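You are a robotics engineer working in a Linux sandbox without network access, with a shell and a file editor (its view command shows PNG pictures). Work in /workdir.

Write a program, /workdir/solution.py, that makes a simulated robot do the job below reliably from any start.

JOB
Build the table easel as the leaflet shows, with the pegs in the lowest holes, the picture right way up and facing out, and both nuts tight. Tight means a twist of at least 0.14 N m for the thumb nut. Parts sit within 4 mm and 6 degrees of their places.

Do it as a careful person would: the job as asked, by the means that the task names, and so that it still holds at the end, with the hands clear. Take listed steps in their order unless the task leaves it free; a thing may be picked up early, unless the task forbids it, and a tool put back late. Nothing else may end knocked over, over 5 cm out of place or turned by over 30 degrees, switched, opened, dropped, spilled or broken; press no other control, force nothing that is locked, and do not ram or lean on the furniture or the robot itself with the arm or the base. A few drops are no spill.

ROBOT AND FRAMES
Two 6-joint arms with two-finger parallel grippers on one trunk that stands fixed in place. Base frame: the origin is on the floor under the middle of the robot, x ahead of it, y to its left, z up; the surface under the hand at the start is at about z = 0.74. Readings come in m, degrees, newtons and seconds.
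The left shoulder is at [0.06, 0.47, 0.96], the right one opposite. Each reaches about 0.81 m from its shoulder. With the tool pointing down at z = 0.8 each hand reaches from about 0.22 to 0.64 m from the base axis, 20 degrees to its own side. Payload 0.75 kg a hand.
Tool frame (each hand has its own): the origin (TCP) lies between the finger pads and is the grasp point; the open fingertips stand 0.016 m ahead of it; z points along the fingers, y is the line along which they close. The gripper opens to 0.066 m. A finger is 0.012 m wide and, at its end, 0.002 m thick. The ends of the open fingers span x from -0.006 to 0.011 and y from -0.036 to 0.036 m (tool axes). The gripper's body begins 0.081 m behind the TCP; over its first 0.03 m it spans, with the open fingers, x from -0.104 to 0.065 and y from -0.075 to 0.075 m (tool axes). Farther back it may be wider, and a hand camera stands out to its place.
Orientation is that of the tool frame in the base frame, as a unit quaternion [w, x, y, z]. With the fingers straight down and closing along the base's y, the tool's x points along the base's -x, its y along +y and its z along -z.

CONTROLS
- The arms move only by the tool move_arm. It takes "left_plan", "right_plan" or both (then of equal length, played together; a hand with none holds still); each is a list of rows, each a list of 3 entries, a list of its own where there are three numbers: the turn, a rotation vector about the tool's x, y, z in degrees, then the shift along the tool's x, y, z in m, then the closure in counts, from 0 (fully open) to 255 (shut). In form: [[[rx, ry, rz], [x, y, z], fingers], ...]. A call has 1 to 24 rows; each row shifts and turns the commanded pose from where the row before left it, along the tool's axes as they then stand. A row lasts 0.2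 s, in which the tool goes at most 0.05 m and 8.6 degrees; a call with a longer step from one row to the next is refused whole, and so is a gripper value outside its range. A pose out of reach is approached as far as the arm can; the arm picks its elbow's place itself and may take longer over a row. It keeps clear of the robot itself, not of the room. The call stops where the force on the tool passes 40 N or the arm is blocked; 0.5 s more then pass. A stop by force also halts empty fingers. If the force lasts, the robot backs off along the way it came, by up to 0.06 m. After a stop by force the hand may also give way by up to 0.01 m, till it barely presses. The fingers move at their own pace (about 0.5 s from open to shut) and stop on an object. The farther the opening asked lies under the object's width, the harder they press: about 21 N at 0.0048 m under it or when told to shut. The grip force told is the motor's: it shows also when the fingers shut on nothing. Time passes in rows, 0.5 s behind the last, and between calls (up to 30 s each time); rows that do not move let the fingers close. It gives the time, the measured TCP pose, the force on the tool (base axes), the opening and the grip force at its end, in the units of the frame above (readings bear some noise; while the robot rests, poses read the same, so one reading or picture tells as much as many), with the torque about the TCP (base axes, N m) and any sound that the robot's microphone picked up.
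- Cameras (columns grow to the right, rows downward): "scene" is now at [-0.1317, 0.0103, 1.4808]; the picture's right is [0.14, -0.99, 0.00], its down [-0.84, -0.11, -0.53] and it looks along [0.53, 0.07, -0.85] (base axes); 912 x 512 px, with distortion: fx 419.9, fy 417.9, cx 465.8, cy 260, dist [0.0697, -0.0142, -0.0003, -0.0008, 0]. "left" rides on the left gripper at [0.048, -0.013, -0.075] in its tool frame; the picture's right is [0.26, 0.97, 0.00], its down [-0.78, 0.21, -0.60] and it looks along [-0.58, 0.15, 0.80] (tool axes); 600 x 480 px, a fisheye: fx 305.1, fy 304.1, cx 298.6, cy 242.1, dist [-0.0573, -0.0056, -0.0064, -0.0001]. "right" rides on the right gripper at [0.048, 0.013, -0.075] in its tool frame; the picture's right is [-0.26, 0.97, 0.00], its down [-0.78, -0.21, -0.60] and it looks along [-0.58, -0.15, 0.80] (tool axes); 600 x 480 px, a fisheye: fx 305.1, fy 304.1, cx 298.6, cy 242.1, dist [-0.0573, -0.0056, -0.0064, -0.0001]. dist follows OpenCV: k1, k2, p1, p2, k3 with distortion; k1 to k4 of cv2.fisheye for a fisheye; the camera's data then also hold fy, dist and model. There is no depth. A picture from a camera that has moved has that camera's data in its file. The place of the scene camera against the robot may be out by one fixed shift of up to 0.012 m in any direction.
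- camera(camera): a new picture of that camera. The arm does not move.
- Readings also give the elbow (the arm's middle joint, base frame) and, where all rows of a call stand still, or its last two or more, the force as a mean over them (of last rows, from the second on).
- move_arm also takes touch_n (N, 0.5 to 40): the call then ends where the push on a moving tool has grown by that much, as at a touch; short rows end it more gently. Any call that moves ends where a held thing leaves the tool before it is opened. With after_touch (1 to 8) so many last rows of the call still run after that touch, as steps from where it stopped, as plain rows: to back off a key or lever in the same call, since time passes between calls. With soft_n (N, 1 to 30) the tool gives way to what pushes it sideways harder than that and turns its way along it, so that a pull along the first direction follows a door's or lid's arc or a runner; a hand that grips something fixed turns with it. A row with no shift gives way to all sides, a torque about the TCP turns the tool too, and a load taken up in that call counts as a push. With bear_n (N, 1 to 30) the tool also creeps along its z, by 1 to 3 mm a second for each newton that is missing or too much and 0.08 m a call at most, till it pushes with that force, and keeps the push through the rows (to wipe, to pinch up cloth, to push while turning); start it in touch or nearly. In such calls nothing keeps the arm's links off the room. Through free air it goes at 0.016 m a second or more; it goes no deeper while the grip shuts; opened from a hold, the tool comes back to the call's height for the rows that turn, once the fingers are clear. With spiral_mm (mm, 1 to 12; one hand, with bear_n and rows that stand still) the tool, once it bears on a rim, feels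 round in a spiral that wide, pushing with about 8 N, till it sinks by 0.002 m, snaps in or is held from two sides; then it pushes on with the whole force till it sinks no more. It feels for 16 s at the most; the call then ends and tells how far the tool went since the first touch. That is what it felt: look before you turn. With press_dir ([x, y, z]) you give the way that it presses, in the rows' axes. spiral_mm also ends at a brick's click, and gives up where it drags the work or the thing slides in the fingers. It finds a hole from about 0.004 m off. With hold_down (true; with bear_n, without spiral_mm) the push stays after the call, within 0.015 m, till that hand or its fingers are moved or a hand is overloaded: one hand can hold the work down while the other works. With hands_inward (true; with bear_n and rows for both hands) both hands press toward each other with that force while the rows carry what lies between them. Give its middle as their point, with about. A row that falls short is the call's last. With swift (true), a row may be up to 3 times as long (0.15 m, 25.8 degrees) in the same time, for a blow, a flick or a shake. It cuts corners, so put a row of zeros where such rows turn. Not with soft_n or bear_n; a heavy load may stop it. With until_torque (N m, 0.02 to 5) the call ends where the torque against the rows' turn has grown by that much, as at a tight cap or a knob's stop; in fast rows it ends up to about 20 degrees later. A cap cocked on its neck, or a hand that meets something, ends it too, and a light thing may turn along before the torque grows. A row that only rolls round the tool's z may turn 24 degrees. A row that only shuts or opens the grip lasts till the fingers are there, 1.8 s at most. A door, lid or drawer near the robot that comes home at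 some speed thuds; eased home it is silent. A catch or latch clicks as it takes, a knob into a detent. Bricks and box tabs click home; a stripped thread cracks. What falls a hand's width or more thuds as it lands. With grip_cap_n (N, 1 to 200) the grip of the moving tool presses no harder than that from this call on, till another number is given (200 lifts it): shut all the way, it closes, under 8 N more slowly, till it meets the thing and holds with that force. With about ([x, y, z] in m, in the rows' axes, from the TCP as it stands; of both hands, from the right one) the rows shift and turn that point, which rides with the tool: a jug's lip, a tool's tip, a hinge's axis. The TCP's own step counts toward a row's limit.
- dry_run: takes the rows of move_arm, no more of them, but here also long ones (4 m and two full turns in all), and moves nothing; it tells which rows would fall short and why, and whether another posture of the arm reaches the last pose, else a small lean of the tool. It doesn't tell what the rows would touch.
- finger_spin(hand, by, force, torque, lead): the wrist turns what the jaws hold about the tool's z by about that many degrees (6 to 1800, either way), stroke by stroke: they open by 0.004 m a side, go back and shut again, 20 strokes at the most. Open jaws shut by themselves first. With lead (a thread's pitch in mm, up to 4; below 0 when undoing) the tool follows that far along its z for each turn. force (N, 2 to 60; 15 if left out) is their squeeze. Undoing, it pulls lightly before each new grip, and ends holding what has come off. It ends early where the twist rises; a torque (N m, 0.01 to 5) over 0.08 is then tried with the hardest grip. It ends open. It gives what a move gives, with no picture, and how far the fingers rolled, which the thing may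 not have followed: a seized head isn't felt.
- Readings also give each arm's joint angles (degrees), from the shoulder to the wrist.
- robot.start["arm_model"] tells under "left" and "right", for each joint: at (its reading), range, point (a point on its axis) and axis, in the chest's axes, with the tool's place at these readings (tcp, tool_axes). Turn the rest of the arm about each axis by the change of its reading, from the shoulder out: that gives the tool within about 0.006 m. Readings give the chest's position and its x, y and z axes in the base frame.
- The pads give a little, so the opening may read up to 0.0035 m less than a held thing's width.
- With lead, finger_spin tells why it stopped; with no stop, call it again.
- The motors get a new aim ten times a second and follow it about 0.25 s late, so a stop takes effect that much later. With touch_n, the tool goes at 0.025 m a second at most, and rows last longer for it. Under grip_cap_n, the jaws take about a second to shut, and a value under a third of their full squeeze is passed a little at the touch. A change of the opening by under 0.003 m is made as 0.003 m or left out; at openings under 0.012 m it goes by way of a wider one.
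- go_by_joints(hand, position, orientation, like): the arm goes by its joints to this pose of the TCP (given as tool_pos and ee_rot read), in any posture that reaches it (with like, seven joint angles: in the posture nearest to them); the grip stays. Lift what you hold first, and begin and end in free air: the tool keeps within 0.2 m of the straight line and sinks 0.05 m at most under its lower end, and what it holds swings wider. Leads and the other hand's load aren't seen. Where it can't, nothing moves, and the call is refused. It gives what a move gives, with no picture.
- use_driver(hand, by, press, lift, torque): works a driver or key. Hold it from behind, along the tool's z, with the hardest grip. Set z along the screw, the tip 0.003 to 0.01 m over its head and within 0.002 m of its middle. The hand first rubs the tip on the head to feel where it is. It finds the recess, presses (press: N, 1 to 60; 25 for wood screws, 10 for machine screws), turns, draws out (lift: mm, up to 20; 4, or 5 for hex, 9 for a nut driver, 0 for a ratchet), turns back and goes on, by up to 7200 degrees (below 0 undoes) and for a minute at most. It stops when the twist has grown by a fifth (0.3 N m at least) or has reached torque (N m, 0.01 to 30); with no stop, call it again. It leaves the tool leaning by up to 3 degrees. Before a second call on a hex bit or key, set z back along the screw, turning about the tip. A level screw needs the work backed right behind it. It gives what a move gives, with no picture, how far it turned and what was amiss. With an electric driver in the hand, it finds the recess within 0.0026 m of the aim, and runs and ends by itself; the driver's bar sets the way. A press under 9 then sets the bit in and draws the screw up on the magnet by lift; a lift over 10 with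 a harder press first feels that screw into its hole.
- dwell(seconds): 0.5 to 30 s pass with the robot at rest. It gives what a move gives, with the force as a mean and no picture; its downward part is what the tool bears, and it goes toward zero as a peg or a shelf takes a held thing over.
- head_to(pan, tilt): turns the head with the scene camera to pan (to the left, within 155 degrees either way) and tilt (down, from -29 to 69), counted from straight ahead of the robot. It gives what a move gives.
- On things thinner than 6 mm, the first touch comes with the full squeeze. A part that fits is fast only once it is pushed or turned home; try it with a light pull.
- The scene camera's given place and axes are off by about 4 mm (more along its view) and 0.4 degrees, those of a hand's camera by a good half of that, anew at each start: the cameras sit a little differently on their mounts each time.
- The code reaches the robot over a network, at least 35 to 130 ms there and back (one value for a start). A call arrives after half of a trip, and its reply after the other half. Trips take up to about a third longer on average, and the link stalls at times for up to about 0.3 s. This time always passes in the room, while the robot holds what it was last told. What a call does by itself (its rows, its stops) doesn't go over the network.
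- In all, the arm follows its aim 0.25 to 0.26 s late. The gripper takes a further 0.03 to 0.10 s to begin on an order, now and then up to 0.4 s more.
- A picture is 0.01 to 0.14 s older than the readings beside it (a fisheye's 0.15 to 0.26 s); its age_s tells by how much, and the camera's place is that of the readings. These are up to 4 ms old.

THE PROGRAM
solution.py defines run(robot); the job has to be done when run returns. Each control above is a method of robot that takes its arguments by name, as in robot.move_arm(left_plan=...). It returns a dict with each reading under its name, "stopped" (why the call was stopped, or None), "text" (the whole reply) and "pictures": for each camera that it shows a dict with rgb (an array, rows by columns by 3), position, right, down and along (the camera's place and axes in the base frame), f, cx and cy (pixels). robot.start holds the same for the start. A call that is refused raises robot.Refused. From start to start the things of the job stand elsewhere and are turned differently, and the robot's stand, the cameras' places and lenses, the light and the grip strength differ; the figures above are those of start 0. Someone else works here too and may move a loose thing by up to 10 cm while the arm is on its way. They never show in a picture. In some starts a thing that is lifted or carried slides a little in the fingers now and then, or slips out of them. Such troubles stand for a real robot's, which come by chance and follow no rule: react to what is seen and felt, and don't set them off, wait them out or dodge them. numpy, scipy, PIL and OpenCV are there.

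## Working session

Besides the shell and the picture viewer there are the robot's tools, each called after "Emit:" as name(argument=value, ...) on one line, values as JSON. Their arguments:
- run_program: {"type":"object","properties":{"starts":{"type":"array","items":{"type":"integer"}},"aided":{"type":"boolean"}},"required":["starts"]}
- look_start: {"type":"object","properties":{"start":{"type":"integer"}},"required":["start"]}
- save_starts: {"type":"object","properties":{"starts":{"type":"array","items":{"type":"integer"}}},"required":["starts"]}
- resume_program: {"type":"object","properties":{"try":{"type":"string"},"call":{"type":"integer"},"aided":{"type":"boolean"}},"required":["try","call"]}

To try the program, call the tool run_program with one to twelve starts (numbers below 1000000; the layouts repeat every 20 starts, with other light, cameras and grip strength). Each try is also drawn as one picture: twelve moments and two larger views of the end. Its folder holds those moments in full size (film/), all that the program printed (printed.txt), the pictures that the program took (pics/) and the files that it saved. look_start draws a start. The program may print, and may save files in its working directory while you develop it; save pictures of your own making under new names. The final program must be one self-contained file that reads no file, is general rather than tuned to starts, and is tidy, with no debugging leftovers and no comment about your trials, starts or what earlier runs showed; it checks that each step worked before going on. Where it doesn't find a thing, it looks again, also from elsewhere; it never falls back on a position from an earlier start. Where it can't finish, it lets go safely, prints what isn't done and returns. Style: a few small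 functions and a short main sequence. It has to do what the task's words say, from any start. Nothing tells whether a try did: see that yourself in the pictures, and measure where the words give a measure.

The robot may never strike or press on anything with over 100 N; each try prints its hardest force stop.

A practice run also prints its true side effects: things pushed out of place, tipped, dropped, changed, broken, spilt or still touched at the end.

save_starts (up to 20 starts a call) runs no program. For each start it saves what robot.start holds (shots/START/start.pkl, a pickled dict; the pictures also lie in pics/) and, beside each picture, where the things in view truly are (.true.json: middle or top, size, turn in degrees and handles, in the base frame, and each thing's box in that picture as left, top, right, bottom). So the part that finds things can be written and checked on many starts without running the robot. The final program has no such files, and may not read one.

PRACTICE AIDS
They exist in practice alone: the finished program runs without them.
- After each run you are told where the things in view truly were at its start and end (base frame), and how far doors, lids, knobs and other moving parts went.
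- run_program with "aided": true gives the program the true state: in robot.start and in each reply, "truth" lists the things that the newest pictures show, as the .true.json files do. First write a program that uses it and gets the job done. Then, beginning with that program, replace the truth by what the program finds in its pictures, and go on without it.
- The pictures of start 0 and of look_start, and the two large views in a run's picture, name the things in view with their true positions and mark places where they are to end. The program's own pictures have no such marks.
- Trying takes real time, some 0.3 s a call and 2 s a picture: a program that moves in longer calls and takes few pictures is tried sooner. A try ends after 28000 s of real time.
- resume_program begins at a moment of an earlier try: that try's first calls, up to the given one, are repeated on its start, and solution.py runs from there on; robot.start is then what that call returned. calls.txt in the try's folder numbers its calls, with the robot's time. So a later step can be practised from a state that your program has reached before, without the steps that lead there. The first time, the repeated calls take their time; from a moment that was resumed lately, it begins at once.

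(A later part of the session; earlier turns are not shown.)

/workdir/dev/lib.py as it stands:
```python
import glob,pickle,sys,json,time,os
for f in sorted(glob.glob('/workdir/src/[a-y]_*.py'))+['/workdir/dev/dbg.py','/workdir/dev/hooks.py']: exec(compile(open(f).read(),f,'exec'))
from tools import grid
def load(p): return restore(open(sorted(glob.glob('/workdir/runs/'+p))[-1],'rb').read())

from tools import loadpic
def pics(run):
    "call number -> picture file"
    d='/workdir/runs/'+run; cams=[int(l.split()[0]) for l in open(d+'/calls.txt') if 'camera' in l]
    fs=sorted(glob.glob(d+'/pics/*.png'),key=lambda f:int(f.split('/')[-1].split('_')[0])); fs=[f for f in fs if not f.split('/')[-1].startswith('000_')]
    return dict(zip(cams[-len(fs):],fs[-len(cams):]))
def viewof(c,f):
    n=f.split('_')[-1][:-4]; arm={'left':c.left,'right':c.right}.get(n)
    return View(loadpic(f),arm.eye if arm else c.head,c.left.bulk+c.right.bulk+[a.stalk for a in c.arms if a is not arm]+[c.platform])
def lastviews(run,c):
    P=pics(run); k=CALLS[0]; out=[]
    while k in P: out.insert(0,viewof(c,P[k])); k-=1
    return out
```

```bash
cd /workdir; cat src/h_hand.py src/i_fit.py
```

```text
# ---------------------------------------------------------------- handling

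EMPTY = 1.5
SHIFTED, SLID, SLIPPED = (1.5, 1.5, 1.5, 2, 2, 2), (1.2, 0.1, 1.2, 0.3, 2.5, 0.3), (0.5, 0.1, 0.5, 0.3, 1.2, 0.3)
NUDGED, ROCKED = (1, 1, 0, 0, 0, 0.5), (0, 0, 0.05, 0.15, 0.2, 0.2)


def sight(cell, arms, part, sigma, *others):
    """Looks at a part that may have moved by about sigma, on the table or in the fingers. Gives the shares, its own last."""
    held = cell.holder and cell.holder.held is part
    shares = cell.look(arms, *others, ([part], [(cell.holder.clasp if held else part, sigma)]))
    if shares[-1] < (0.55 if not part.shape.black else 0.4 if held else 0.2):
        raise Trouble("it is not where it was")
    return shares


def way_back(arm, T, width):
    """The shift in the tool's frame, straight back or aslant, that best gets the hand clear from this pose."""
    obstacles = arm.cell.obstacles(arm)

    def room(shift):
        postures = [arm.solve(T @ pose(shift * share)) for share in (0.3, 0.6, 1)]
        if any(q is None for q in postures):
            return -np.inf
        *near, far = (obstacles.gap(arm.body(q, width)) for q in postures)
        return 3 * min(*near, 4) + min(far, 16) + min(slack(postures[-1]), 4) - abs(shift[0]) / 30

    return max((at(turn(Y * angle), -Z * length) for length in (35, 48) for angle in range(-45, 46, 15)), key=room)


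def pick(cell, arm, part, grasp, force):
    """Grips a part, from where it lies or from the other hand, and lifts it."""
    giver, obstacles = cell.holder, cell.obstacles(arm, part)
    way, planned, arms = way_out(obstacles, part), part.T, [arm, giver] if giver else [arm]
    opening = max(np.minimum(OPEN, grasp.width + np.arange(8, 22, 2)),
                  key=lambda w: min(obstacles.gap(arm.grasper(part.T @ grasp.T, w)), (w - grasp.width) / 2))
    arm.grip(opening)
    back = way_back(arm, part.T @ grasp.T, opening)
    arm.travel(arm.posture(part.T @ grasp.T @ pose(back)))
    for share, sigma in ((0.45, SLID if giver else SHIFTED), (0, SLIPPED if giver else 0.4)):
        sight(cell, arms, part, sigma)
        if not giver and any(norm((stray.T - part.T)[:3, 3]) < 250 for stray in cell.strays):
            raise Trouble("a thing beside it has been moved")
        if norm(spin_of(inv(planned) @ part.T)) > 12 or obstacles.gap(arm.grasper(part.T @ grasp.T, opening)[:2]) < 1:
            raise Trouble("it does not lie as it seemed")
        arm.settle(part.T @ grasp.T @ pose(back * share), PAD, 1 + 2 * share)
    if norm(at(inv(part.T @ grasp.T) @ arm.hand.T, PAD) - PAD) > 4:
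        raise Trouble("the fingers do not get at it")
    arm.rest()
    arm.grip(0, force)
    if abs(arm.width + 1.5 - grasp.width) > 4 or arm.width < EMPTY:
        raise Trouble("the fingers missed it")
    arm.hold(part, grasp.T)
    if giver:
        giver.held = None
        withdraw(giver)
    else:
        cell.taken_from = [part.T] if way is LIFT else []
        arm.slide(pose(way) @ arm.hand.T, 5)
    sight(cell, arms, part, SLID)


def withdraw(arm, margin=12):
    arm.grip(min(OPEN, arm.width + margin))
    arm.slide(arm.hand.T @ pose(way_back(arm, arm.hand.T, arm.width)))


def put_down(cell, arm):
    """Lays the held part back where it lay, or else on a free spot of the board, as level as the grip allows."""
    part, shape, load, options = arm.held, arm.held.shape, arm.load, []
    obstacles, places = cell.obstacles(arm, part), [(pose(Z) @ T @ S, 0) for T in cell.taken_from for S in ALIKE[shape]]
    for (spin, _), _ in product(RESTS[shape], range(1500)):
        tilt = rng.normal(size=3) * rng.choice((0, 0, 10, 30)) * (shape is not CANVAS)
        T = pose(rng.uniform((-130, -370, 0), (130, 370, 0)), Z * rng.uniform(0, 360)) @ turn(tilt) @ turn(spin) @ rng.choice(ALIKE[shape])
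        places.append((cell.board.T @ pose(Z * (1.5 - at(T, shape.corners)[:, 2].min())) @ T, 1 + norm(tilt) / 5))
    for T, cost in places:
        postures = [arm.solve(pose(Z * height) @ T @ inv(load)) for height in (0, 20, 40)]
        if all(q is not None for q in postures):
            room = obstacles.gap(arm.body(postures[0], arm.width + 12))
            if room > 2 and (not cost or obstacles.gap([(shape, pose(Z * 25) @ T)]) > 23):
                options.append((cost + 10 / room + 10 / (min(map(slack, postures)) + 1), T))
    if not options:
        raise Trouble("it cannot be put down")
    T = min(options, key=lambda option: option[0])[1]
    arm.travel(arm.posture(pose(LIFT) @ T @ inv(load)))
    sight(cell, [arm], part, SLIPPED)
    arm.settle(pose(Z * 15) @ T @ inv(arm.load), PAD, 1.5)
    arm.slide(T @ inv(arm.load), 4)
    arm.rest()
    part.lay(cell.board, inv(cell.board.T) @ part.T, SHIFTED)
    arm.held = None
    withdraw(arm)


def fetch(cell, part, goal, way, force):
    """Gets the part into a hand that can bring it to its goal, and gives that arm."""
    cost, legs, spots = plan(cell, part, goal, way)
    log('plan',names(cell)[part],round(cost,1),[(a.name,at(g.T,PAD).round(),g.T[:3,2].round(1)) for a,g in legs])
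    arm, grasp = legs[0]
    cell.park(cell.other(arm))
    if not arm.held:
        pick(cell, arm, part, grasp, force)
    if cost > HOPELESS:
        cell.taken_from = []
        raise Trouble("it has to be laid elsewhere first")
    for (taker, grasp), T in zip(legs[1:], spots):
        arm.travel(arm.posture(T @ inv(arm.load)))
        pick(cell, taker, part, grasp, force)
        cell.park(arm)
        arm = taker
    return arm


def draw_near(cell):
    """Slides the base a little toward the left arm, which would otherwise have to stretch for the far upright."""
    base, obstacles = cell.base, cell.obstacles(None)
    toward = (cell.left.mount - base.T)[:3, 3] * (1, 1, 0)
    cost, arm, grasp = min(((best_turn(arm, obstacles, BASE, grasp, base.T, FLAT)[0], arm, grasp)
                            for arm, grasp in product(cell.arms, GRASPS[BASE])), key=lambda option: option[0])
    log('draw',norm(toward),cost,arm.name,grasp.T[:3,2])
    if norm(toward) < 645 or cost == np.inf:
        return
    arm.grip(grasp.width + 18)
    arm.travel(arm.posture(base.T @ grasp.T @ pose(-Z * 35)))
    for back in (15, 0):
        sight(cell, [arm], base, NUDGED)
        arm.settle(base.T @ grasp.T @ pose(-Z * back), PAD, 1.5)
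    arm.grip(0)
    start = at(arm.hand.T, PAD)
    arm.slide(pose(unit(toward) * 42 + Z * 2) @ arm.hand.T, 4)
    arm.rest()
    base.lay(cell.board, inv(cell.board.T) @ pose((at(arm.hand.T, PAD) - start) * (1, 1, 0)) @ base.T, SNUG)
    withdraw(arm, 18)
    sight(cell, [arm], base, np.multiply(NUDGED, 3))
    log('drawn',six(inv(cell.board.T)@base.T))


def knowledge(view, body, point, radius, scene):
    """What a view tells about the position of the body's edges near the point, as an information matrix."""
    k = view.edges([body], scene).get(body, np.zeros(0, int))
    k = k[norm(at(body.T, body.shape.points[k]) - point, axis=1) < radius]
    _, normals, slope, _ = view.predict(body, k)
    rows = np.einsum("ni,nij->nj", normals, slope[..., :3])
    return rows.T @ rows * min(1, 30 / (len(k) + 1))


def watch(cell, arm, groups, point, radius, tools):
    """Brings the other arm's camera to where it best adds to this arm's, clear of the tool poses to come."""
    helper, own = cell.other(arm), View(cell.lenses[arm.name], arm.eye, arm.bulk)
    swept = [p for T in tools if arm.solve(T) is not None for p in arm.body(arm.solve(T), OPEN, arm.cargo)]
    known = [0.3 * np.eye(3) + sum(knowledge(own, b, point, radius, cell.scene) for b in group) / 2 for group in groups]
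    choice = cell.viewpoints(helper, point, (100 + radius / 2, 260 + radius), cell.obstacles(helper, also=swept), 20, 50)
    ranked = sorted(choice, key=lambda c: sum(np.trace(inv(info + sum(knowledge(c[1], b, point, radius, cell.scene) for b in group)))
                                              for info, group in zip(known, groups)))
    helper.grip(OPEN)
    helper.visit([q for q, _ in ranked])


def behold(cell, groups, point, radius):
    """Brings the cameras of the empty hands to where they best show these groups of bodies near the point."""
    for arm in sorted(cell.arms, key=lambda arm: -norm(arm.mount[:3, 3] - point)):
        if not cell.other(arm).held:
            watch(cell, arm, groups, point, radius, [])


# ---------------------------------------------------------------- putting parts in their places

Seat = namedtuple("Seat", "bearer pose entry partners radius")
PLAY = {UPRIGHT: (0.05, 0.05, 0.1, 0.15, 0.12, 0.3), PEG: (0.1, 0.1, 0.4, 0.6, 0.6, 0), NUT: (0.15, 0.15, 0.2, 0.2, 0.2, 0),
        POT: (0.2, 0.2, 0.1, 0.2, 0.2, 0), LEDGE: (0.3, 0.3, 0.15, 0.1, 0.4, 0.15), CANVAS: (0.5, 0.4, 0.15, 0.1, 0.3, 0.2),
        CLAMP: (0.4, 0.5, 0.15, 0.1, 0.4, 0.2), RAIL: (0.4, 0.6, 0.1, 0.1, 0.3, 0.3)}
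CREEPS = {PEG: 2, NUT: 2, CANVAS: 1}


def between(cell, height, ahead=0):
    """The pose midway between the uprights at this height over their feet."""
    right, left = (at(upright.T, Z * height) for upright in cell.uprights)
    return aimed((left + right) / 2, sum(upright.T[:3, 2] for upright in cell.uprights), left - right) @ pose(-X * ahead)


def stir(cell, arms, part, sigma):
    """Looks at a part and at the easel, which it may have pushed about. The fitted parts move within their play,
    and some creep along one axis. Gives the part's matched share."""
    cell.stand.forget(0.85)
    for other in cell.easel:
        other.forget([1 if axis == CREEPS.get(other.shape) else 0.9 for axis in range(6)])
    doubts = [(other, PLAY[other.shape]) for other in cell.easel if other is not part]
    posts = [([other], [(other, play)]) for other, play in doubts if other.shape is UPRIGHT]
    rest = [(other, play) for other, play in doubts if other.shape is not UPRIGHT]
    groups = [([cell.base], [(cell.base, NUDGED)])] + [([other for other, _ in rest], rest + [(cell.stand, ROCKED)])] * bool(rest)
    shares = sight(cell, arms, part, sigma, *groups, *posts)
    if shares[0] < 0.68 and refit(cell.views, [cell.base] + cell.easel, cell.scene, [(cell.base, np.multiply(NUDGED, 2))]) < 0.5:
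        raise Trouble("the base is not where it was")
    return shares[-1]


class Fitting:
    """A held part on the way to its seat. The part may pivot in the fingers; the hand keeps its attitude."""

    def __init__(self, cell, arm, part, seat):
        self.cell, self.arm, self.part, self.seat = cell, arm, part, seat
        self.tip, self.aside, self.origin = Z * part.shape.corners[:, 2].min(), FLAT, cell.base.T[:3, 3]
        goal, obstacles = seat.pose(0), cell.obstacles(None, part)
        for angle in (0, 3, -3):
            grasp = Grasp(inv(arm.pivoted(angle)), arm.width, 0)
            _, S = best_turn(arm, obstacles, part.shape, grasp, goal, goal[:3, 2] * (seat.entry + 15))
            if S is not None:
                part.nominal, self.attitude = part.nominal @ inv(S), S @ grasp.T
                return
        raise Trouble("it cannot be put in as it is held")

    @property
    def height(self):
        return (inv(self.seat.pose(0)) @ self.part.T)[2, 3]

    def miss(self, point):
        """How far this point of the part lies beside its way."""
        return (at(inv(self.seat.pose(self.height)) @ self.part.T, point) - point - self.aside) * (1, 1, 0)

    def tool(self, height, point, bias=FLAT):
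        """The tool's pose at which this point of the part is on its way, at that height."""
        T = self.seat.pose(height) @ self.attitude
        return pose(at(self.seat.pose(height), point + self.aside + bias) - at(T @ self.arm.load, point)) @ T

    def move(self, height, point, bias=FLAT):
        self.arm.nudge(self.tool(height, point, bias), at(self.arm.load, point))

    def look(self):
        stir(self.cell, self.cell.arms, self.part, SLIPPED)
        log('   seen %.1f'%self.height,self.miss(self.tip)[:2],spin_of(inv(self.seat.pose(0))@self.part.T),'base',six(inv(self.cell.board.T)@self.cell.base.T)[[0,1,5]])
        if self.height < self.seat.entry and norm(self.cell.base.T[:3, 3] - self.origin) > 15:
            raise Trouble("it pushes the easel along")

    def hover(self):
        """Carries the part to before its seat, as near as is safe, and brings the other camera."""
        arm, seat, obstacles = self.arm, self.seat, self.cell.obstacles(self.arm, self.part)
        tools = [self.tool(seat.entry + height, self.tip, -X * ahead) for height in (15, 25, 35, 50) for ahead in (0, 15)]
        postures = [q for q in map(arm.solve, tools) if q is not None and slack(q) > 1] or [arm.posture(tools[0])]
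        arm.travel(max(postures, key=lambda q: min(obstacles.gap(arm.body(q, arm.width, arm.cargo)), 6)))
        watch(self.cell, arm, ([self.part], seat.partners), seat.pose(seat.entry)[:3, 3], seat.radius,
              [self.tool(h, self.tip) @ pose(-Z * back) for h in (seat.entry, seat.entry / 2, 0) for back in (0, 35)])
        self.look()
        self.origin = self.cell.base.T[:3, 3]

    def line_up(self, height, within):
        """Brings the part before the opening, turned as straight as there is room for."""
        arm, straight, obstacles = self.arm, inv(self.arm.load), self.cell.obstacles(self.arm, self.part)
        for self.attitude in [straight] + line(straight, self.attitude, 3):
            postures = [arm.solve(self.tool(h, self.tip)) for h in (height, 0)]
            if all(q is not None and obstacles.gap(arm.body(q, arm.width)[:3]) > 5 for q in postures):
                break
        if norm(spin_of(self.attitude @ arm.load)) > 5:
            raise Trouble("it has turned in the fingers")
        arm.settle(self.tool(height, self.tip), at(arm.load, self.tip), within)

    def enter(self):
        """Sets the part against the opening till it goes in, later also a little aside of where that seems to be."""
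        entry = self.seat.entry
        self.line_up(entry + 5, 2)
        self.look()
        if self.part.shape is PEG:
            self.arm.grip(0, 5)
        for attempt in range(14):
            self.aside, bias = at(turn(Z * 137.5 * attempt), X * (0.7 + 0.07 * attempt) * (attempt > 1)), FLAT
            self.line_up(entry + 2.5, 1)
            for _ in range(3):
                log('   at %.1f'%self.height,self.miss(self.tip)[:2])
                if norm(self.miss(self.tip)) < 3:
                    self.move(min(self.height, entry) - 5, self.tip, bias)
                    log('   fk %.1f'%self.height,self.miss(self.tip)[:2])
                    bias = np.clip(bias - 0.5 * self.miss(self.tip), -2, 2)
                self.look()
                miss = norm(self.miss(self.tip))
                if self.height < entry - min(3.5, entry / 4) and miss < 4:
                    return
                if miss > 1.8:
                    break
            self.move(entry + 3, self.tip)
        raise Trouble("it does not go in")

    def lean(self):
        """Sets the canvas's foot forward, where its weight keeps the ledge from rattling the pegs loose."""
        upright, self.aside = self.seat.pose, FLAT
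        self.seat = self.seat._replace(pose=lambda height: upright(height) @ pose(-X * 4, Y * 2.6))
        self.arm.settle(self.tool(4, self.tip), at(self.arm.load, self.tip), 0.7)
        self.look()
        self.arm.settle(self.tool(3, self.tip), at(self.arm.load, self.tip), 0.7)

    def follow_hole(self):
        """Lets a peg pivot in the fingers so that its tip stays in the hole."""
        clasp = self.arm.clasp
        lever = np.cross(clasp.T[:3, 1], at(self.part.T, self.tip) - clasp.T[:3, 3]) * RAD
        Frame.error[clasp.slot][4] -= self.seat.pose(0)[:3, :3] @ self.miss(self.tip) @ lever / (lever @ lever)

    def push_home(self):
        """Slides the part on, in long steps while it runs and short ones while it binds."""
        step, stalls, bias = 6, 0, FLAT
        while self.height > 1 + stalls / 2:
            before, clasp = self.height, at(inv(self.part.T) @ self.arm.clasp.T, FLAT)
            self.move(max(before - step, -3), clasp, bias)
            log('   fk %.1f'%self.height,self.miss(clasp)[:2])
            bias = np.clip(0.7 * bias - 0.5 * self.miss(clasp), -2, 2)
            if self.part.shape is PEG:
                self.follow_hole()
            self.look()
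            runs = before - self.height > 0.5 * min(step, before)
            step, stalls = (min(2 * step, 45), 0) if runs else (6, stalls + 1)
            if stalls > 5 or norm(self.miss(self.tip)) > 6:
                raise Trouble("it binds")

    def back_out(self):
        if self.arm.width > EMPTY and self.height < self.seat.entry + 15:
            way = self.seat.pose(0)[:3, 2] * (self.seat.entry + 15 - self.height)
            self.arm.slide(pose(way) @ self.arm.hand.T, 5)

    def release(self):
        snap(self.cell,'in')
        T, self.arm.held = self.part.T, None
        self.part.put(self.seat.bearer, inv(self.seat.bearer.T) @ T, 0.3)
        self.arm.rest()
        withdraw(self.arm, 9)
        stir(self.cell, self.cell.arms, self.part, 1)
        self.part.rebase()
        log('final %.1f'%self.height,self.miss(self.tip),spin_of(inv(self.seat.pose(0))@self.part.T),'base',six(inv(self.cell.board.T)@self.cell.base.T))


def seats(cell):
    """Where each part belongs, in the leaflet's order. A seat's pose is a function of the height over it."""
    def on(parent, T):
        return lambda height: parent.T @ T @ pose(Z * height)

    def across(level, entry, partners, ahead=0):
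        return Seat(cell.stand, lambda height: between(cell, level + height, ahead), entry or STUD_TIP - level, partners, 95)

    base, uprights, ledge = cell.base, cell.uprights, PEG_HOLE + 7.6
    return {
        cell.pot: Seat(base, on(base, pose((-80, 0, 7.2))), 13.5, [base], 45),
        **{upright: Seat(cell.stand, on(base, BEAM @ pose((0, y, -MORTISE_DEPTH))), MORTISE_DEPTH, [base], 40)
           for upright, y in zip(uprights, (-60, 60))},
        **{peg: Seat(upright, on(upright, pose((-8, 0, PEG_HOLE), -Y * 90)), 25, [upright], 45)
           for peg, upright in zip(cell.pegs, uprights)},
        cell.ledge: across(ledge, None, uprights),
        cell.canvas: across(ledge + 16, 9, [cell.ledge], 18),
        cell.clamp: across(ledge + 16 + 127, None, uprights),
        cell.rail: across(SHOULDER, None, uprights),
        **{nut: Seat(upright, on(upright, pose(Z * (SHOULDER + 12))), STUD_TIP - SHOULDER - 12, [upright], 30)
           for nut, upright in zip(cell.nuts, uprights)},
    }


def offset(cell, part):
    """A part's pose in the frame of its seat. The canvas leans, so it is measured at its middle."""
    middle = pose(part.shape.middle * (part is cell.canvas))
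    return inv(seats(cell)[part].pose(0) @ middle) @ part.T @ middle


def seated(cell, part):
    """Whether a part is in its seat. A nut may still be high on its stud, and what can be pushed home a little off."""
    T, room = offset(cell, part), {NUT: (3, 3, 8.5), PEG: (3, 3, 12), CANVAS: (6, 12, 4)}.get(part.shape, 4)
    return part in cell.easel and (abs(T[:3, 3]) < room).all() and T[2, 2] > np.cos(12 * RAD)


def mount(cell, part):
    seat = seats(cell)[part]
    goal = seat.pose(0)
    arm = fetch(cell, part, goal, goal[:3, 2] * (seat.entry + 15), 10 if part.shape is POT else 200)
    snap(cell,'held')
    fitting = Fitting(cell, arm, part, seat)
    fitting.hover()
    try:
        fitting.enter()
        if part is cell.canvas:
            fitting.lean()
        if part.shape is not NUT:
            fitting.push_home()
    except Trouble as trouble:
        log('in mount:',trouble,'h %.1f'%fitting.height)
        if fitting.height > 3 or norm(fitting.miss(FLAT)) > 3 or arm.width < EMPTY:
            fitting.back_out()
            raise
    fitting.release()
    if not seated(cell, part):
        raise Trouble("it does not sit right")
```

```bash
cd /workdir; cat src/j_nut.py src/k_main.py; cat dev/s5.py dev/hooks.py dev/build.py
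```

```text
# ---------------------------------------------------------------- tightening

TWISTS = pinches([Z * 12], Y, -Z, range(24, 73, 6), 27.5, 5.5)
NOTCH, TIGHT = 7.5, 0.2


def widest_swing(cell, nut):
    """The arm that can best swing round the nut, and its tool poses in the nut's frame, clockwise."""
    obstacles, swings = cell.obstacles(None, nut), []

    def free(arm, T):
        postures = [arm.solve(nut.T @ pose(Z * height) @ T) for height in (4, -7)]
        return all(q is not None and slack(q) > 4.5 for q in postures) and obstacles.gap(arm.body(postures[1], 42)[:3]) > 8

    for arm, grasp in product(cell.arms, TWISTS):
        flagged = [(free(arm, T), T) for T in (turn(-Z * angle) @ grasp.T for angle in np.arange(0, 360, NOTCH))]
        swings += [(arm, [T for _, T in run][:21]) for ok, run in groupby(flagged * 2, key=lambda f: f[0]) if ok]
    arm, swing = max(swings, key=lambda s: (len(s[1]) - 1) * -s[1][0][2, 2], default=(None, []))
    if len(swing) < 4:
        raise Trouble("there is no room to turn it")
    return arm, swing


def regrip(cell, arm, nut, swing, force):
    """Swings the open hand back and grips the nut."""
    nearest = np.argmin([norm(spin_of(inv(nut.T @ T) @ arm.hand.T)) for T in swing])
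    arm.follow([nut.T @ T for T in swing[nearest::-1]])
    stir(cell, [arm], nut, PLAY[NUT])
    arm.settle(nut.T @ swing[0], PAD, 1.2)
    log('regrip',force,'err',(inv(nut.T)@arm.hand.T@inv(swing[0]))[:3,3],'h %.2f'%offset(cell,nut)[2,3],'base',six(inv(cell.board.T)@cell.base.T)[[0,1,5]])
    arm.rest()
    arm.grip(0, force)
    if not 22 < arm.width < 30:
        raise Trouble("the fingers missed it")


def twist(cell, arm, nut):
    """The torque about the nut's axis, from the mean of some readings of the last joint's."""
    axis, torque = chain(arm.mount, arm.q)[-1][:3, 2], np.array(arm.torque)
    for _ in range(3):
        cell.note(cell.robot.dwell(seconds=0.5))
        torque += arm.torque
    return torque @ axis / 4 / (nut.T[:3, 2] @ axis)


def stroke(cell, arm, nut, swing, hard):
    """Turns the nut, bearing down a little, till the swing ends or the nut resists. Gives how surely it resisted early on:
    2 if its corners forced the jaws open or the easel turned with it, 1 if the wrist lagged under the twist."""
    regrip(cell, arm, nut, swing, 200 if hard else 8)
    poses = [nut.T @ pose(-Z * min(1, k / 2)) @ T for k, T in enumerate(swing)][1:]
    pace, narrowest = 2 if hard else 7, arm.width
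    for first in range(0, len(poses), pace):
        stretch = poses[first:first + pace]
        arm.follow(stretch)
        lag, narrowest = spin_of(inv(arm.hand.T) @ stretch[-1])[2], min(narrowest, arm.width)
        astray = norm(np.cross(at(arm.hand.T, PAD) - at(stretch[-1], PAD), nut.T[:3, 2])) > 3.3
        felt = twist(cell, arm, nut) if hard and lag > 0.7 else 0
        resistance = 2 if arm.width > narrowest + 0.6 or (astray and lag > 0.5) else int(felt > TIGHT)
        log('  felt %.2f'%felt,'w %.1f'%arm.width,'lag %.2f'%lag,'d %.1f'%norm(np.cross(at(arm.hand.T,PAD)-at(stretch[-1],PAD),nut.T[:3,2])),'r',resistance)
        if resistance or astray:
            break
    log('stroke',hard,'deg',NOTCH*min(first+pace,len(poses)),resistance)
    arm.rest()
    arm.grip(42)
    return resistance * (first * NOTCH < 60)


def tighten(cell, nut):
    """Runs a nut down with a light grip, then goes on with the hardest till it resists fresh grips again and again."""
    arm, swing = widest_swing(cell, nut)
    sweep, sureness = NOTCH * (len(swing) - 1), 0
    log('swing',arm.name,sweep,'lean %.0f'%(np.arccos(-swing[0][2,2])/RAD))
    cell.park(cell.other(arm))
    arm.grip(42)
    arm.travel(arm.posture(nut.T @ swing[0] @ pose(-Z * 25)))
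    stir(cell, [arm], nut, PLAY[NUT])
    arm.settle(nut.T @ swing[0], PAD, 2)
    for _ in range(int(480 * offset(cell, nut)[2, 3] / sweep)):
        if offset(cell, nut)[2, 3] > 1.3:
            stroke(cell, arm, nut, swing, False)
    snap(cell,'seated',(swing,))
    for _ in range(int(1200 / sweep) + 8):
        resistance = stroke(cell, arm, nut, swing, True)
        sureness = sureness + resistance if resistance else 0
        if sureness >= 3 and offset(cell, nut)[2, 3] < 2:
            return withdraw(arm, 0)
    raise Trouble("it does not get tight")


# ---------------------------------------------------------------- truing up

RUN_UP, BACK = 14, pose(-Z * 20)


def pusher(arm, obstacles, frame, spot, way):
    """How much room shut fingertips have at best to push along way at a spot of this frame, and the tool's pose there."""
    trunk = Obstacles([(PLATFORM, arm.cell.platform.T)])

    def room(T):
        skew, start = abs(T[:3, 0] @ way), frame @ pose(-way * RUN_UP) @ T
        postures = [arm.solve(P) for P in (start @ BACK, start, frame @ T) if T[:3, 2] @ way > 0.6 and skew < 0.45]
        if not postures or any(q is None for q in postures):
            return -99
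        *far, near = (arm.body(q, 0) for q in postures)
        return min(obstacles.gap(near) + 2, obstacles.gap(near[:3] + far[0]) / 2.5, trunk.gap(far[0] + far[1]) / 2 - 9,
                   *(slack(q) / 2 for q in postures), 6 - 6 * skew)

    poses = [aimed(spot, rng.normal(way, 0.5), rng.normal(size=3)) @ pose(X * rng.uniform(-3, 3) - PAD) for _ in range(1500)]
    for spread in (8, 4, 2):
        best = sorted(poses, key=room)[-5:]
        poses = best + [pose(spot, rng.normal(0, spread, 3)) @ pose(-np.array(spot)) @ T for T in best * 20]
    return max(((room(T), T) for T in poses), key=lambda option: option[0])


def advance(cell, arm, tool, distances):
    """Brings shut fingertips to the tool poses for these distances, with a look at the easel before each."""
    arm.grip(0)
    arm.travel(arm.posture(tool(-RUN_UP) @ BACK))
    for distance in distances:
        stir(cell, [arm], cell.ledge, PLAY[LEDGE])
        arm.settle(tool(distance), PAD, 1, 3)
        log('  advance',arm.name,distance,at(inv(tool(distance))@arm.hand.T,PAD)-PAD,'base',six(inv(cell.board.T)@cell.base.T)[[0,1,5]])


def steady(cell, arm, swept):
    """Holds the base down by a runner, clear of what the other hand will sweep."""
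    obstacles = cell.obstacles(None, also=swept)
    room, T = max((pusher(arm, obstacles, cell.base.T, (x, 100 * arm.side, 37), -Z) for x in (-20, -45)), key=lambda o: o[0])
    log('steady',arm.name,room)
    if room < 0.5:
        raise Trouble("the base cannot be held")
    advance(cell, arm, lambda distance: cell.base.T @ pose(-Z * distance) @ T, (-RUN_UP, 4))
    arm.nudge(cell.base.T @ pose(-Z * 8) @ T, PAD)
    arm.press(arm.hand.T, -Z, 12)
    log('  pressed',at(inv(cell.base.T)@arm.hand.T,PAD),cell.robot.last[arm.name+'_contact_force'])


def shove(cell, part, spot, way, beyond):
    """Pushes a part along way, ever harder, till so far beyond where this spot of it belongs. The other hand holds the base."""
    seat, obstacles = seats(cell)[part], cell.obstacles(None, part)
    room, T, arm = max(((*pusher(arm, obstacles, seat.pose(0), spot, way), arm) for arm in cell.arms), key=lambda o: o[0])
    log('shove',names(cell)[part],room,arm.name,T is not None and (T[:3,2],T[:3,0]))
    if room < 0.5:
        raise Trouble("there is no room to push")

    def tool(distance):
        return seat.pose(0) @ pose(way * distance) @ T

    cell.park(arm)
    steady(cell, cell.other(arm), [p for P in (tool(-RUN_UP) @ BACK, tool(0)) for p in arm.body(arm.posture(P), 0)])
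    advance(cell, arm, tool, (-RUN_UP, -RUN_UP))
    reached, depth, miss = -RUN_UP, 0, FLAT
    while reached < beyond and depth < 16 and norm(np.cross(miss, way)) < 6:
        arm.press(tool(min(reached + 4, beyond + 1.5)), seat.pose(0)[:3, :3] @ way, depth)
        miss = at(inv(seat.pose(0)) @ arm.hand.T, PAD) - at(T, PAD)
        reached, depth = miss @ way, depth + 2 * (miss @ way < reached + 1)
        log('  reached %.1f depth %d'%(reached,depth),miss,cell.robot.last[arm.name+'_contact_force'])
    arm.follow([tool(max(min(reached, 0) - 5, -RUN_UP)), tool(-RUN_UP), tool(-RUN_UP) @ BACK])
    withdraw(cell.other(arm), 0)


def gauge(cell, peg):
    """How far a peg stands out of its hole, which shows only from its side. Unseen, it counts as far out."""
    arm, axis = cell.arms[peg is cell.pegs[0]], peg.T[:3, 2]
    arm.grip(OPEN)
    for height in (4, 1, 10):
        guess = inv(peg.parent.T) @ seats(cell)[peg].pose(height) @ turn(-Y * 3)
        peg.put(peg.parent, guess, 0)
        choice = cell.viewpoints(arm, at(peg.T, Z * 9), (100, 220), cell.obstacles(arm), 21, 40, cell.base.T[:3, 1] * arm.side)
        ranked = sorted(choice, key=lambda c: -len(c[1].edges([peg], cell.scene).get(peg, ())) / norm(c[1].T[:3, 3] - peg.T[:3, 3]) ** 0.5
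                        * (1 - abs(unit(c[1].T[:3, 3] - peg.T[:3, 3]) @ axis)))
        arm.visit([q for q, _ in ranked])
        with suppress(Trouble):
            share = stir(cell, [arm], peg, (0.3, 0.3, 5, 0.5, 0.5, 0))
            x, y, out = offset(cell, peg)[:3, 3]
            log('gauge',names(cell)[peg],len(choice),offset(cell,peg)[:3,3],len(cell.views[0].edges([peg],cell.scene).get(peg,())))
            if share > 0.65 and np.hypot(x, y) < 3.5 and out > -2:
                return out
    peg.put(peg.parent, guess, 0)
    return height


def misplaced(cell, tolerance):
    """The pushes that the pegs and the canvas need; they creep when the easel is rocked."""
    pushes = [(peg, (-2.5, 0, 18), -Z, 1.5) for peg in cell.pegs if gauge(cell, peg) > tolerance]
    behold(cell, [[cell.canvas], [cell.ledge]], at(cell.canvas.T, Z * 30), 130)
    stir(cell, cell.arms, cell.canvas, SHIFTED)
    aside = offset(cell, cell.canvas)[1, 3]
    log('canvas',six(offset(cell,cell.canvas)),'meadow',meadow(cell,cell.views,cell.canvas.T))
    return pushes + [(cell.canvas, (0, 89 * np.sign(aside), 35), -Y * np.sign(aside), -1)] * int(abs(aside) > tolerance)


# ---------------------------------------------------------------- the job

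NAMES = {POT: "the pot", UPRIGHT: "an upright", PEG: "a peg", LEDGE: "the ledge", CANVAS: "the canvas",
         CLAMP: "the clamp bar", RAIL: "the head rail", NUT: "a thumb nut"}


def clear_hands(cell):
    """Takes the empty hands away; a hand that has lost its part is empty, too."""
    for arm in cell.arms:
        if arm.held and arm.width < EMPTY:
            arm.held.put(cell.board, inv(cell.board.T) @ arm.held.T, 0)
            cell.scene.remove(arm.held)
            arm.held = None
        if not arm.held and cell.obstacles(arm).gap(arm.body(arm.q, arm.width)) < 10:
            with suppress(Trouble):
                withdraw(arm, max(12, 34 - arm.width) * (arm.width > EMPTY))
        arm.anchor()
    for arm in cell.arms:
        if not arm.held:
            with suppress(Trouble):
                cell.park(arm)


def start_afresh(cell):
    """After trouble: clears the hands and finds the easel anew."""
    clear_hands(cell)
    refit([cell.view()], [cell.base] + cell.easel, cell.scene, [(cell.base, (6, 6, 0, 0, 0, 2))])


def found_at(cell, part, parent, T):
    """Whether a close look from two sides shows the part near this pose."""
    part.put(parent, inv(parent.T) @ T, 0)
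    cell.scene = [other for other in cell.scene if other is not part] + [part]
    behold(cell, [[part]], at(T, part.shape.middle), 100)
    return cell.look(cell.arms, ([part], [(part, SHIFTED)]))[0] > (0.6 if part.shape.black else 0.68)


def relocate(cell, part, places, spread=0):
    """Finds a part at one of these (parent, pose) places or else somewhere near where it was last."""
    last = inv(cell.board.T) @ part.T
    if not any(found_at(cell, part, *place) for place in places):
        part.put(cell.board, last, 0)
        seek(cell, part, at(last, part.shape.middle) + rng.normal(size=3) * spread, 140)


def recover(cell, part, attempt):
    """Finds a part anew: in the hand, where it was last, in its seat, where it lay at first or nearby.
    Every other time a held part is put down."""
    start_afresh(cell)
    seat, arm = seats(cell)[part], cell.holder
    if arm:
        behold(cell, [[part]], at(part.T, part.shape.middle), 100)
        sight(cell, cell.arms, part, SLID)
        cell.park(cell.other(arm))
        if attempt % 2:
            return
        put_down(cell, arm)
    places = [(part.parent, part.T)] * (part in cell.scene)
    if norm(offset(cell, part)[:2, 3]) < 12:
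        places.append((seat.bearer, seat.pose(6 * (part.shape is NUT))))
    if part in cell.homes and norm((inv(cell.board.T @ cell.homes[part]) @ part.T)[:3, 3]) < 60:
        places.append((cell.board, cell.board.T @ cell.homes[part]))
    relocate(cell, part, places, 15 * min(attempt - 1, 5))


def review(cell):
    """Looks for the loose parts that seem to have been moved."""
    for part in cell.strays * (not cell.holder):
        log('stray',names(cell)[part],cell.matches.get(part))
        with suppress(Trouble):
            relocate(cell, part, [(cell.board, part.T)])


def install(cell, part):
    """Puts a part in its place, in several attempts if need be."""
    for attempt in range(12):
        try:
            if attempt or part not in cell.scene:
                recover(cell, part, attempt)
            review(cell)
            if not seated(cell, part):
                mount(cell, part)
            snap(cell,names(cell)[part])
            if part.shape is NUT:
                tighten(cell, part)
            return
        except Trouble as trouble:
            print(f"Trouble with {NAMES[part.shape]}: {trouble}.")
            log('TROUBLE',trouble); snap(cell,'trouble')
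    raise Trouble(f"{NAMES[part.shape]} could not be {'put on and tightened' if part.shape is NUT else 'put in'}")


def set_up(cell):
    """Finds the parts and brings the base within easy reach."""
    survey(cell)
    snap(cell,'survey')
    try:
        draw_near(cell)
    except Trouble as trouble:
        print(f"Trouble with the base: {trouble}.")
        log('TROUBLE',trouble); snap(cell,'trouble')
        start_afresh(cell)


def true_up(cell):
    """Pushes back what has crept till it measures right."""
    for tolerance in (2.4, 2.7, 3, 3.4, 3.8):
        try:
            pushes = misplaced(cell, tolerance)
            if not pushes:
                return
            for push in pushes:
                shove(cell, *push)
        except Trouble as trouble:
            print(f"Trouble with truing up: {trouble}.")
            log('TROUBLE',trouble); snap(cell,'trouble')
            start_afresh(cell)


def finish(cell):
    """Puts down what is still held, takes the hands away and tells what is not in its place."""
    for _ in range(3):
        clear_hands(cell)
        if not cell.holder:
            break
        with suppress(Trouble):
            put_down(cell, cell.holder)
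    for part in seats(cell):
        T = offset(cell, part)
        if part not in cell.easel or abs(T[:3, 3]).max() > 4 or T[2, 2] < np.cos((12 if part.shape is PEG else 6) * RAD):
            print(f"Not done: {NAMES[part.shape]} is not in its place.")
    if meadow(cell, cell.views, cell.canvas.T) < 0.3:
        print("Not done: the picture does not show the right way up.")


def run(robot):
    Frame.error, Frame.cov = np.zeros(0), np.zeros((0, 0))
    cell = Cell(robot)
    try:
        set_up(cell)
        for part in seats(cell):
            install(cell, part)
            if part.shape is NUT:
                true_up(cell)
    except Trouble as trouble:
        print(f"Not done: {trouble}.")
    finish(cell)
import resource,os
def steps(c):
    if not STATE: set_up(c)
    try:
        for part in list(seats(c))[:LAST]:
            log('=====',names(c)[part],time.ctime(),'cpu %.0f'%time.process_time(),'rss %.0f'%(resource.getrusage(0).ru_maxrss/1e3))
            if not (STATE and part.shape is not NUT and seated(c,part)): install(c,part)
            if part.shape is NUT:
                log('===== true',time.ctime()); snap(c,'tight')
                true_up(c)
    except Trouble as trouble: print('Not done:',trouble); log('GAVE UP',trouble)
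    finish(c)
    for p in seats(c): log('  end',names(c)[p],six(offset(c,p)))
    c.robot.camera(camera='scene')
    log('done',time.ctime())
LAST=11
import io
TRUTH=[]; CALLS=[0]; MOVES=[]; NOW=[0]; CELL=[None]; SHOTS=[0]; QUIET=[False]
class Spy:
    def __init__(s,robot): s.robot=robot; s.start=robot.start; s.Refused=robot.Refused; s.last=robot.start
    def __getattr__(s,name):
        def call(**kw):
            r=getattr(s.robot,name)(**kw); CALLS[0]+=1; NOW[0]=r.get('t',NOW[0])
            if 'truth' in r and name=='camera': TRUTH.append((CALLS[0],NOW[0],kw['camera'],r['truth']))
            if name!='camera':
                s.last=r
                ex=[x for x in r['text'].split('\n') if not x.startswith(('hardest press','stops so far','left_','right_','chest','head','t:','left joints','right joints'))]
                if ex or r['stopped']: log('!!',r['stopped'],ex)
            return r
        return call
LOGF=[]
def log(*a):
    if not LOGF: LOGF.append(open('log.txt','a') if RUN[0] else None)
    print('[%d %.0fs]'%(CALLS[0],NOW[0]),*a,flush=True,file=LOGF[0])
    if RUN[0] and a and str(a[0]).startswith(('=====','!!','done','pegs')): print('[%d %.0fs]'%(CALLS[0],NOW[0]),*a[:2],flush=True)
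RUN=[False]
class P(pickle.Pickler):
    def persistent_id(s,o):
        if isinstance(o,Spy): return 'ROBOT'
        if isinstance(o,Shape) or (isinstance(o,type) and o.__module__==Frame.__module__):
            for k,v in globals().items():
                if v is o: return k
                if k in('FINGERS','KNUCKLES') and o in v: return '%s[%d]'%(k,v.index(o))
def dumps(x): f=io.BytesIO(); P(f).dump(x); return f.getvalue()
def loads(b,robot=None):
    class U(pickle.Unpickler):
        def persistent_load(s,k): return robot if k=='ROBOT' else eval(k,globals())
    return U(io.BytesIO(b)).load()
def snap(c,tag='',extra=None):
    keep=c.lenses,getattr(c,'views',None); c.views=[]
    c.lenses={k:{**p,'rgb':np.zeros(p['rgb'].shape,np.uint8)} for k,p in c.lenses.items()}
    open(('pre_%04d.pkl'%CALLS[0]) if tag=='pre' else 'snap_%d%s.pkl'%(CALLS[0],tag and '_'+tag),'wb').write(zlib.compress(dumps((c,Frame.every,Frame.error,Frame.cov.astype(np.float32) if tag=='pre' else Frame.cov,CALLS[0],extra)),1)); c.lenses,c.views=keep
def restore(b,robot=None):
    c,Frame.every,Frame.error,Frame.cov,CALLS[0],extra=loads(zlib.decompress(b),robot); CELL[0]=c; c.extra=extra; Frame.cov=Frame.cov.astype(float)
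    c.__dict__.setdefault('matches',{})
    return c
def bare(v):
    w=View(v.picture,v.eye,v.blockers); w.fixed=v.fixed; return w
def hook():
    global fit
    look0,fit0,drive0=Cell.look,fit,Arm.drive
    def look(c,arms,*first):
        for a in arms: a.rest()
        if SAVE: snap(c,'pre',(arms,first))
        r=look0(c,arms,*first); n=names(c)
        log('look',[a.name[0] for a in arms],' '.join('%s %.2f'%('+'.join(n[b] for b in g[0]) if len(g[0])<3 else 'easel',v) for g,v in zip(first,r)))
        cv2.imwrite('look_%04d.jpg'%CALLS[0],np.hstack([overlay(v,c.scene,c.scene,1.5) for v in c.views]),[cv2.IMWRITE_JPEG_QUALITY,85])
        return r
    def drive(a,path,learn=False,**kw):
        q0=a.q; drive0(a,path,learn,**kw); MOVES.append((a.name,q0,np.array(path[-3:]),inverse(inv(a.mount)@a.aim),a.q,learn,bool(a.held)))
    Cell.look,Arm.drive=look,drive
SAVE=True
def state(a,T=None,tag=''):
    r=a.cell.robot.last; e='' if T is None else six(inv(T)@a.hand.T)
    log(tag,a.name[0],'err',e,'q',a.q.round(),'F',r[a.name+'_contact_force'],'w %.1f'%a.width)
def run(robot):
    import traceback
    RUN[0]=True; hook(); robot=Spy(robot)
    if STATE: c=restore(base64.b64decode(STATE),robot); c.note(robot.start) if 'left_tool_pos' in robot.start else 0
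    else: c=CELL[0]=Cell(robot)
    try: steps(c)
    except Exception: print(traceback.format_exc()[-900:])
    snap(c,'end'); pickle.dump(MOVES,open('moves.pkl','wb')); pickle.dump(TRUTH,open('truth.pkl','wb'))
"usage: build.py steps.py [snapshot]"
import sys,glob,base64
src=''.join(open(f).read() for f in sorted(glob.glob('/workdir/src/[a-y]_*.py')))
st=base64.b64encode(open(glob.glob(sys.argv[2])[0],'rb').read()).decode() if len(sys.argv)>2 else ''
open('/workdir/solution.py','w').write(src+open('/workdir/dev/dbg.py').read()+open('/workdir/dev/hooks.py').read()+open(sys.argv[1]).read()+'\nSTATE=%r\n'%st)
print(len(st),glob.glob(sys.argv[2]) if st else '')
```

```bash
cd /workdir; grep -E "shove|steady|TROUBLE|Trouble" /tmp/b.txt | head -20; cat dev/dry.py; ls runs | tail -30; df -h /workdir /tmp | cat
```

```text
[640 1016s] shove peg0 0.69847107 right (array([-0.25, -0.28, -0.93]), array([-0.94, -0.17,  0.31]))
[643 1024s] steady left 5.999447128631067
[666 1061s] shove peg1 0.15264893 left (array([-0.26,  0.28, -0.92]), array([-0.9 ,  0.26,  0.34]))
Trouble with truing up: there is no room to push.
[666 1061s] TROUBLE there is no room to push
[695 1131s] shove peg1 0.31811523 left (array([-0.31,  0.32, -0.9 ]), array([-0.93,  0.09,  0.35]))
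Trouble with truing up: there is no room to push.
[695 1131s] TROUBLE there is no room to push
[724 1203s] shove peg1 0.3993683 left (array([-0.29,  0.32, -0.9 ]), array([-0.95,  0.05,  0.32]))
Trouble with truing up: there is no room to push.
[724 1203s] TROUBLE there is no room to push
[752 1265s] shove peg1 0.42851257 left (array([-0.31,  0.29, -0.91]), array([-0.91,  0.18,  0.37]))
Trouble with truing up: there is no room to push.
[752 1265s] TROUBLE there is no room to push
[781 1333s] shove peg1 0.14622498 right (array([-0.23,  0.43, -0.87]), array([-0.96,  0.02,  0.26]))
Trouble with truing up: there is no room to push.
[781 1333s] TROUBLE there is no room to push
[985 1707s] shove peg1 0.13572693 left (array([-0.25,  0.27, -0.93]), array([-0.94,  0.16,  0.3 ]))
Trouble with truing up: there is no room to push.
[985 1707s] TROUBLE there is no room to push
"kinematic dry run from a survey snapshot: dry.py RUN"
exec(open("lib.py").read())
import inspect,traceback
class Fake:
    class Refused(Exception): pass
    def __init__(s,c):
        s.c=c; s.aim={a.name:chain(a.mount,a.q)[-1] for a in c.arms}; s.w={a.name:a.width for a in c.arms}; s.t=0; s.tq=np.zeros(3); s.last=None
    def reply(s):
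        r={'stopped':None,'text':'','t':s.t}
        for a in s.c.arms:
            q=inverse(inv(a.mount)@s.aim[a.name]); 
            if q is None: q=a.q
            q=q-a.lead(q,np.zeros(6))+a.trim[0]
            r[a.name+'_joint angles']=list(np.insert(q*np.where([1,0,0,1,0,1],-a.side,1),2,0)); r[a.name+'_tool_pos']=chain(a.mount,q)[-1][:3,3]/1000
            r[a.name+'_grip_width']=s.w[a.name]/1000; r[a.name+'_wrist_torque']=s.tq.copy(); r[a.name+'_contact_force']=[0,0,0]
        s.last=r; NOW[0]=s.t; CALLS[0]+=1
        return r
    def move_arm(s,left_plan=None,right_plan=None,**k):
        n='left' if left_plan else 'right'; rows=left_plan or right_plan; assert len(rows)<=24
        st={f.function:f.frame.f_locals for f in inspect.stack(0)}
        for sp,sh,cl in rows:
            assert norm(sp)<=8.6 and norm(sh)<=0.05
            s.aim[n]=s.aim[n]@pose(np.multiply(sh,1000),sp)
        s.t+=0.2*len(rows)+0.6
        if 'grip' in st:
            s.t+=0.6
            if cl<255: s.w[n]=66*(1-cl/255); s.tq=np.zeros(3)
            elif 'pick' in st: s.w[n]=st['pick']['grasp'].width-1.5
            elif 'regrip' in st: s.w[n]=26
            elif 'draw_near' in st: s.w[n]=39
            elif 'enter' not in st: s.w[n]=0
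        elif 'stroke' in st and 'regrip' not in st and 'follow' in st:
            nut=st['stroke']['nut']; h=offset(s.c,nut)[2,3]; nut.nominal=nut.nominal@pose(-Z*min(h,len(st['follow']['poses'])*7.5/360))
            if h<0.01: s.w[n]+=0.7
        return s.reply()
    def dwell(s,seconds): s.t+=seconds; return s.reply()
    def go_by_joints(s,hand,position,orientation,like):
        w,x,y,z=orientation; s.aim[hand]=pose(np.multiply(position,1000),Rotation.from_quat([x,y,z,w]).as_rotvec()/RAD); return s.reply()
    def camera(s,camera): s.t+=0.1; return {'pictures':s.c.lenses}
def fit(views,bodies,scene): return {b:(0.9,100) for b in bodies}
def snap(*a): pass
def meadow(*a): return 0.3
sys.argv.append('')
c=load(sys.argv[1]+'/snap_*_survey.pkl'); c.taken_from=[]; c.matches={}; c.homes={}; c.robot=Fake(c); c.note(c.robot.reply())
for a in c.arms: a.anchor()
Arm.lead=lambda s,q,way: np.zeros(6)
for a in c.arms: a.trim*=0; a.anchor()
STATE=None; survey=lambda c:None
shove0=shove
def shove(cell,part,spot,way,beyond):
    shove0(cell,part,spot,way,beyond); DONE.append(part)
    if part is cell.canvas: part.nominal=inv(part.parent.T)@seats(cell)[part].pose(0)@inv(part.offset)
DONE=[]
gauge0=gauge
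def gauge(cell,peg):
    gauge0(cell,peg); peg.nominal=inv(peg.parent.T)@seats(cell)[peg].pose(0)@inv(peg.offset)
    if not DONE: cell.canvas.nominal=cell.canvas.nominal@pose(Y*2*(1 if int(sys.argv[1].split('start')[1])%2 else -1))
    return 0 if peg in DONE else 5
exec(open('s5.py').read())
t0=time.time(); steps(c); print('cpu',time.time()-t0)
026_start17
026_start2
026_start3
026_start5
026_start7
027_start0
028_start0
029_start0
030_start10
030_start11
030_start12
030_start16
030_start18
030_start19
030_start4
030_start6
030_start8
030_start9
031_start20
031_start21
031_start22
031_start23
031_start25
031_start27
031_start28
031_start31
031_start33
031_start34
031_start35
031_start37
Filesystem      Size  Used Avail Use% Mounted on
/dev/vda        252G  8.0G   74G  10% /
/dev/vda        252G  8.0G   74G  10% /
```

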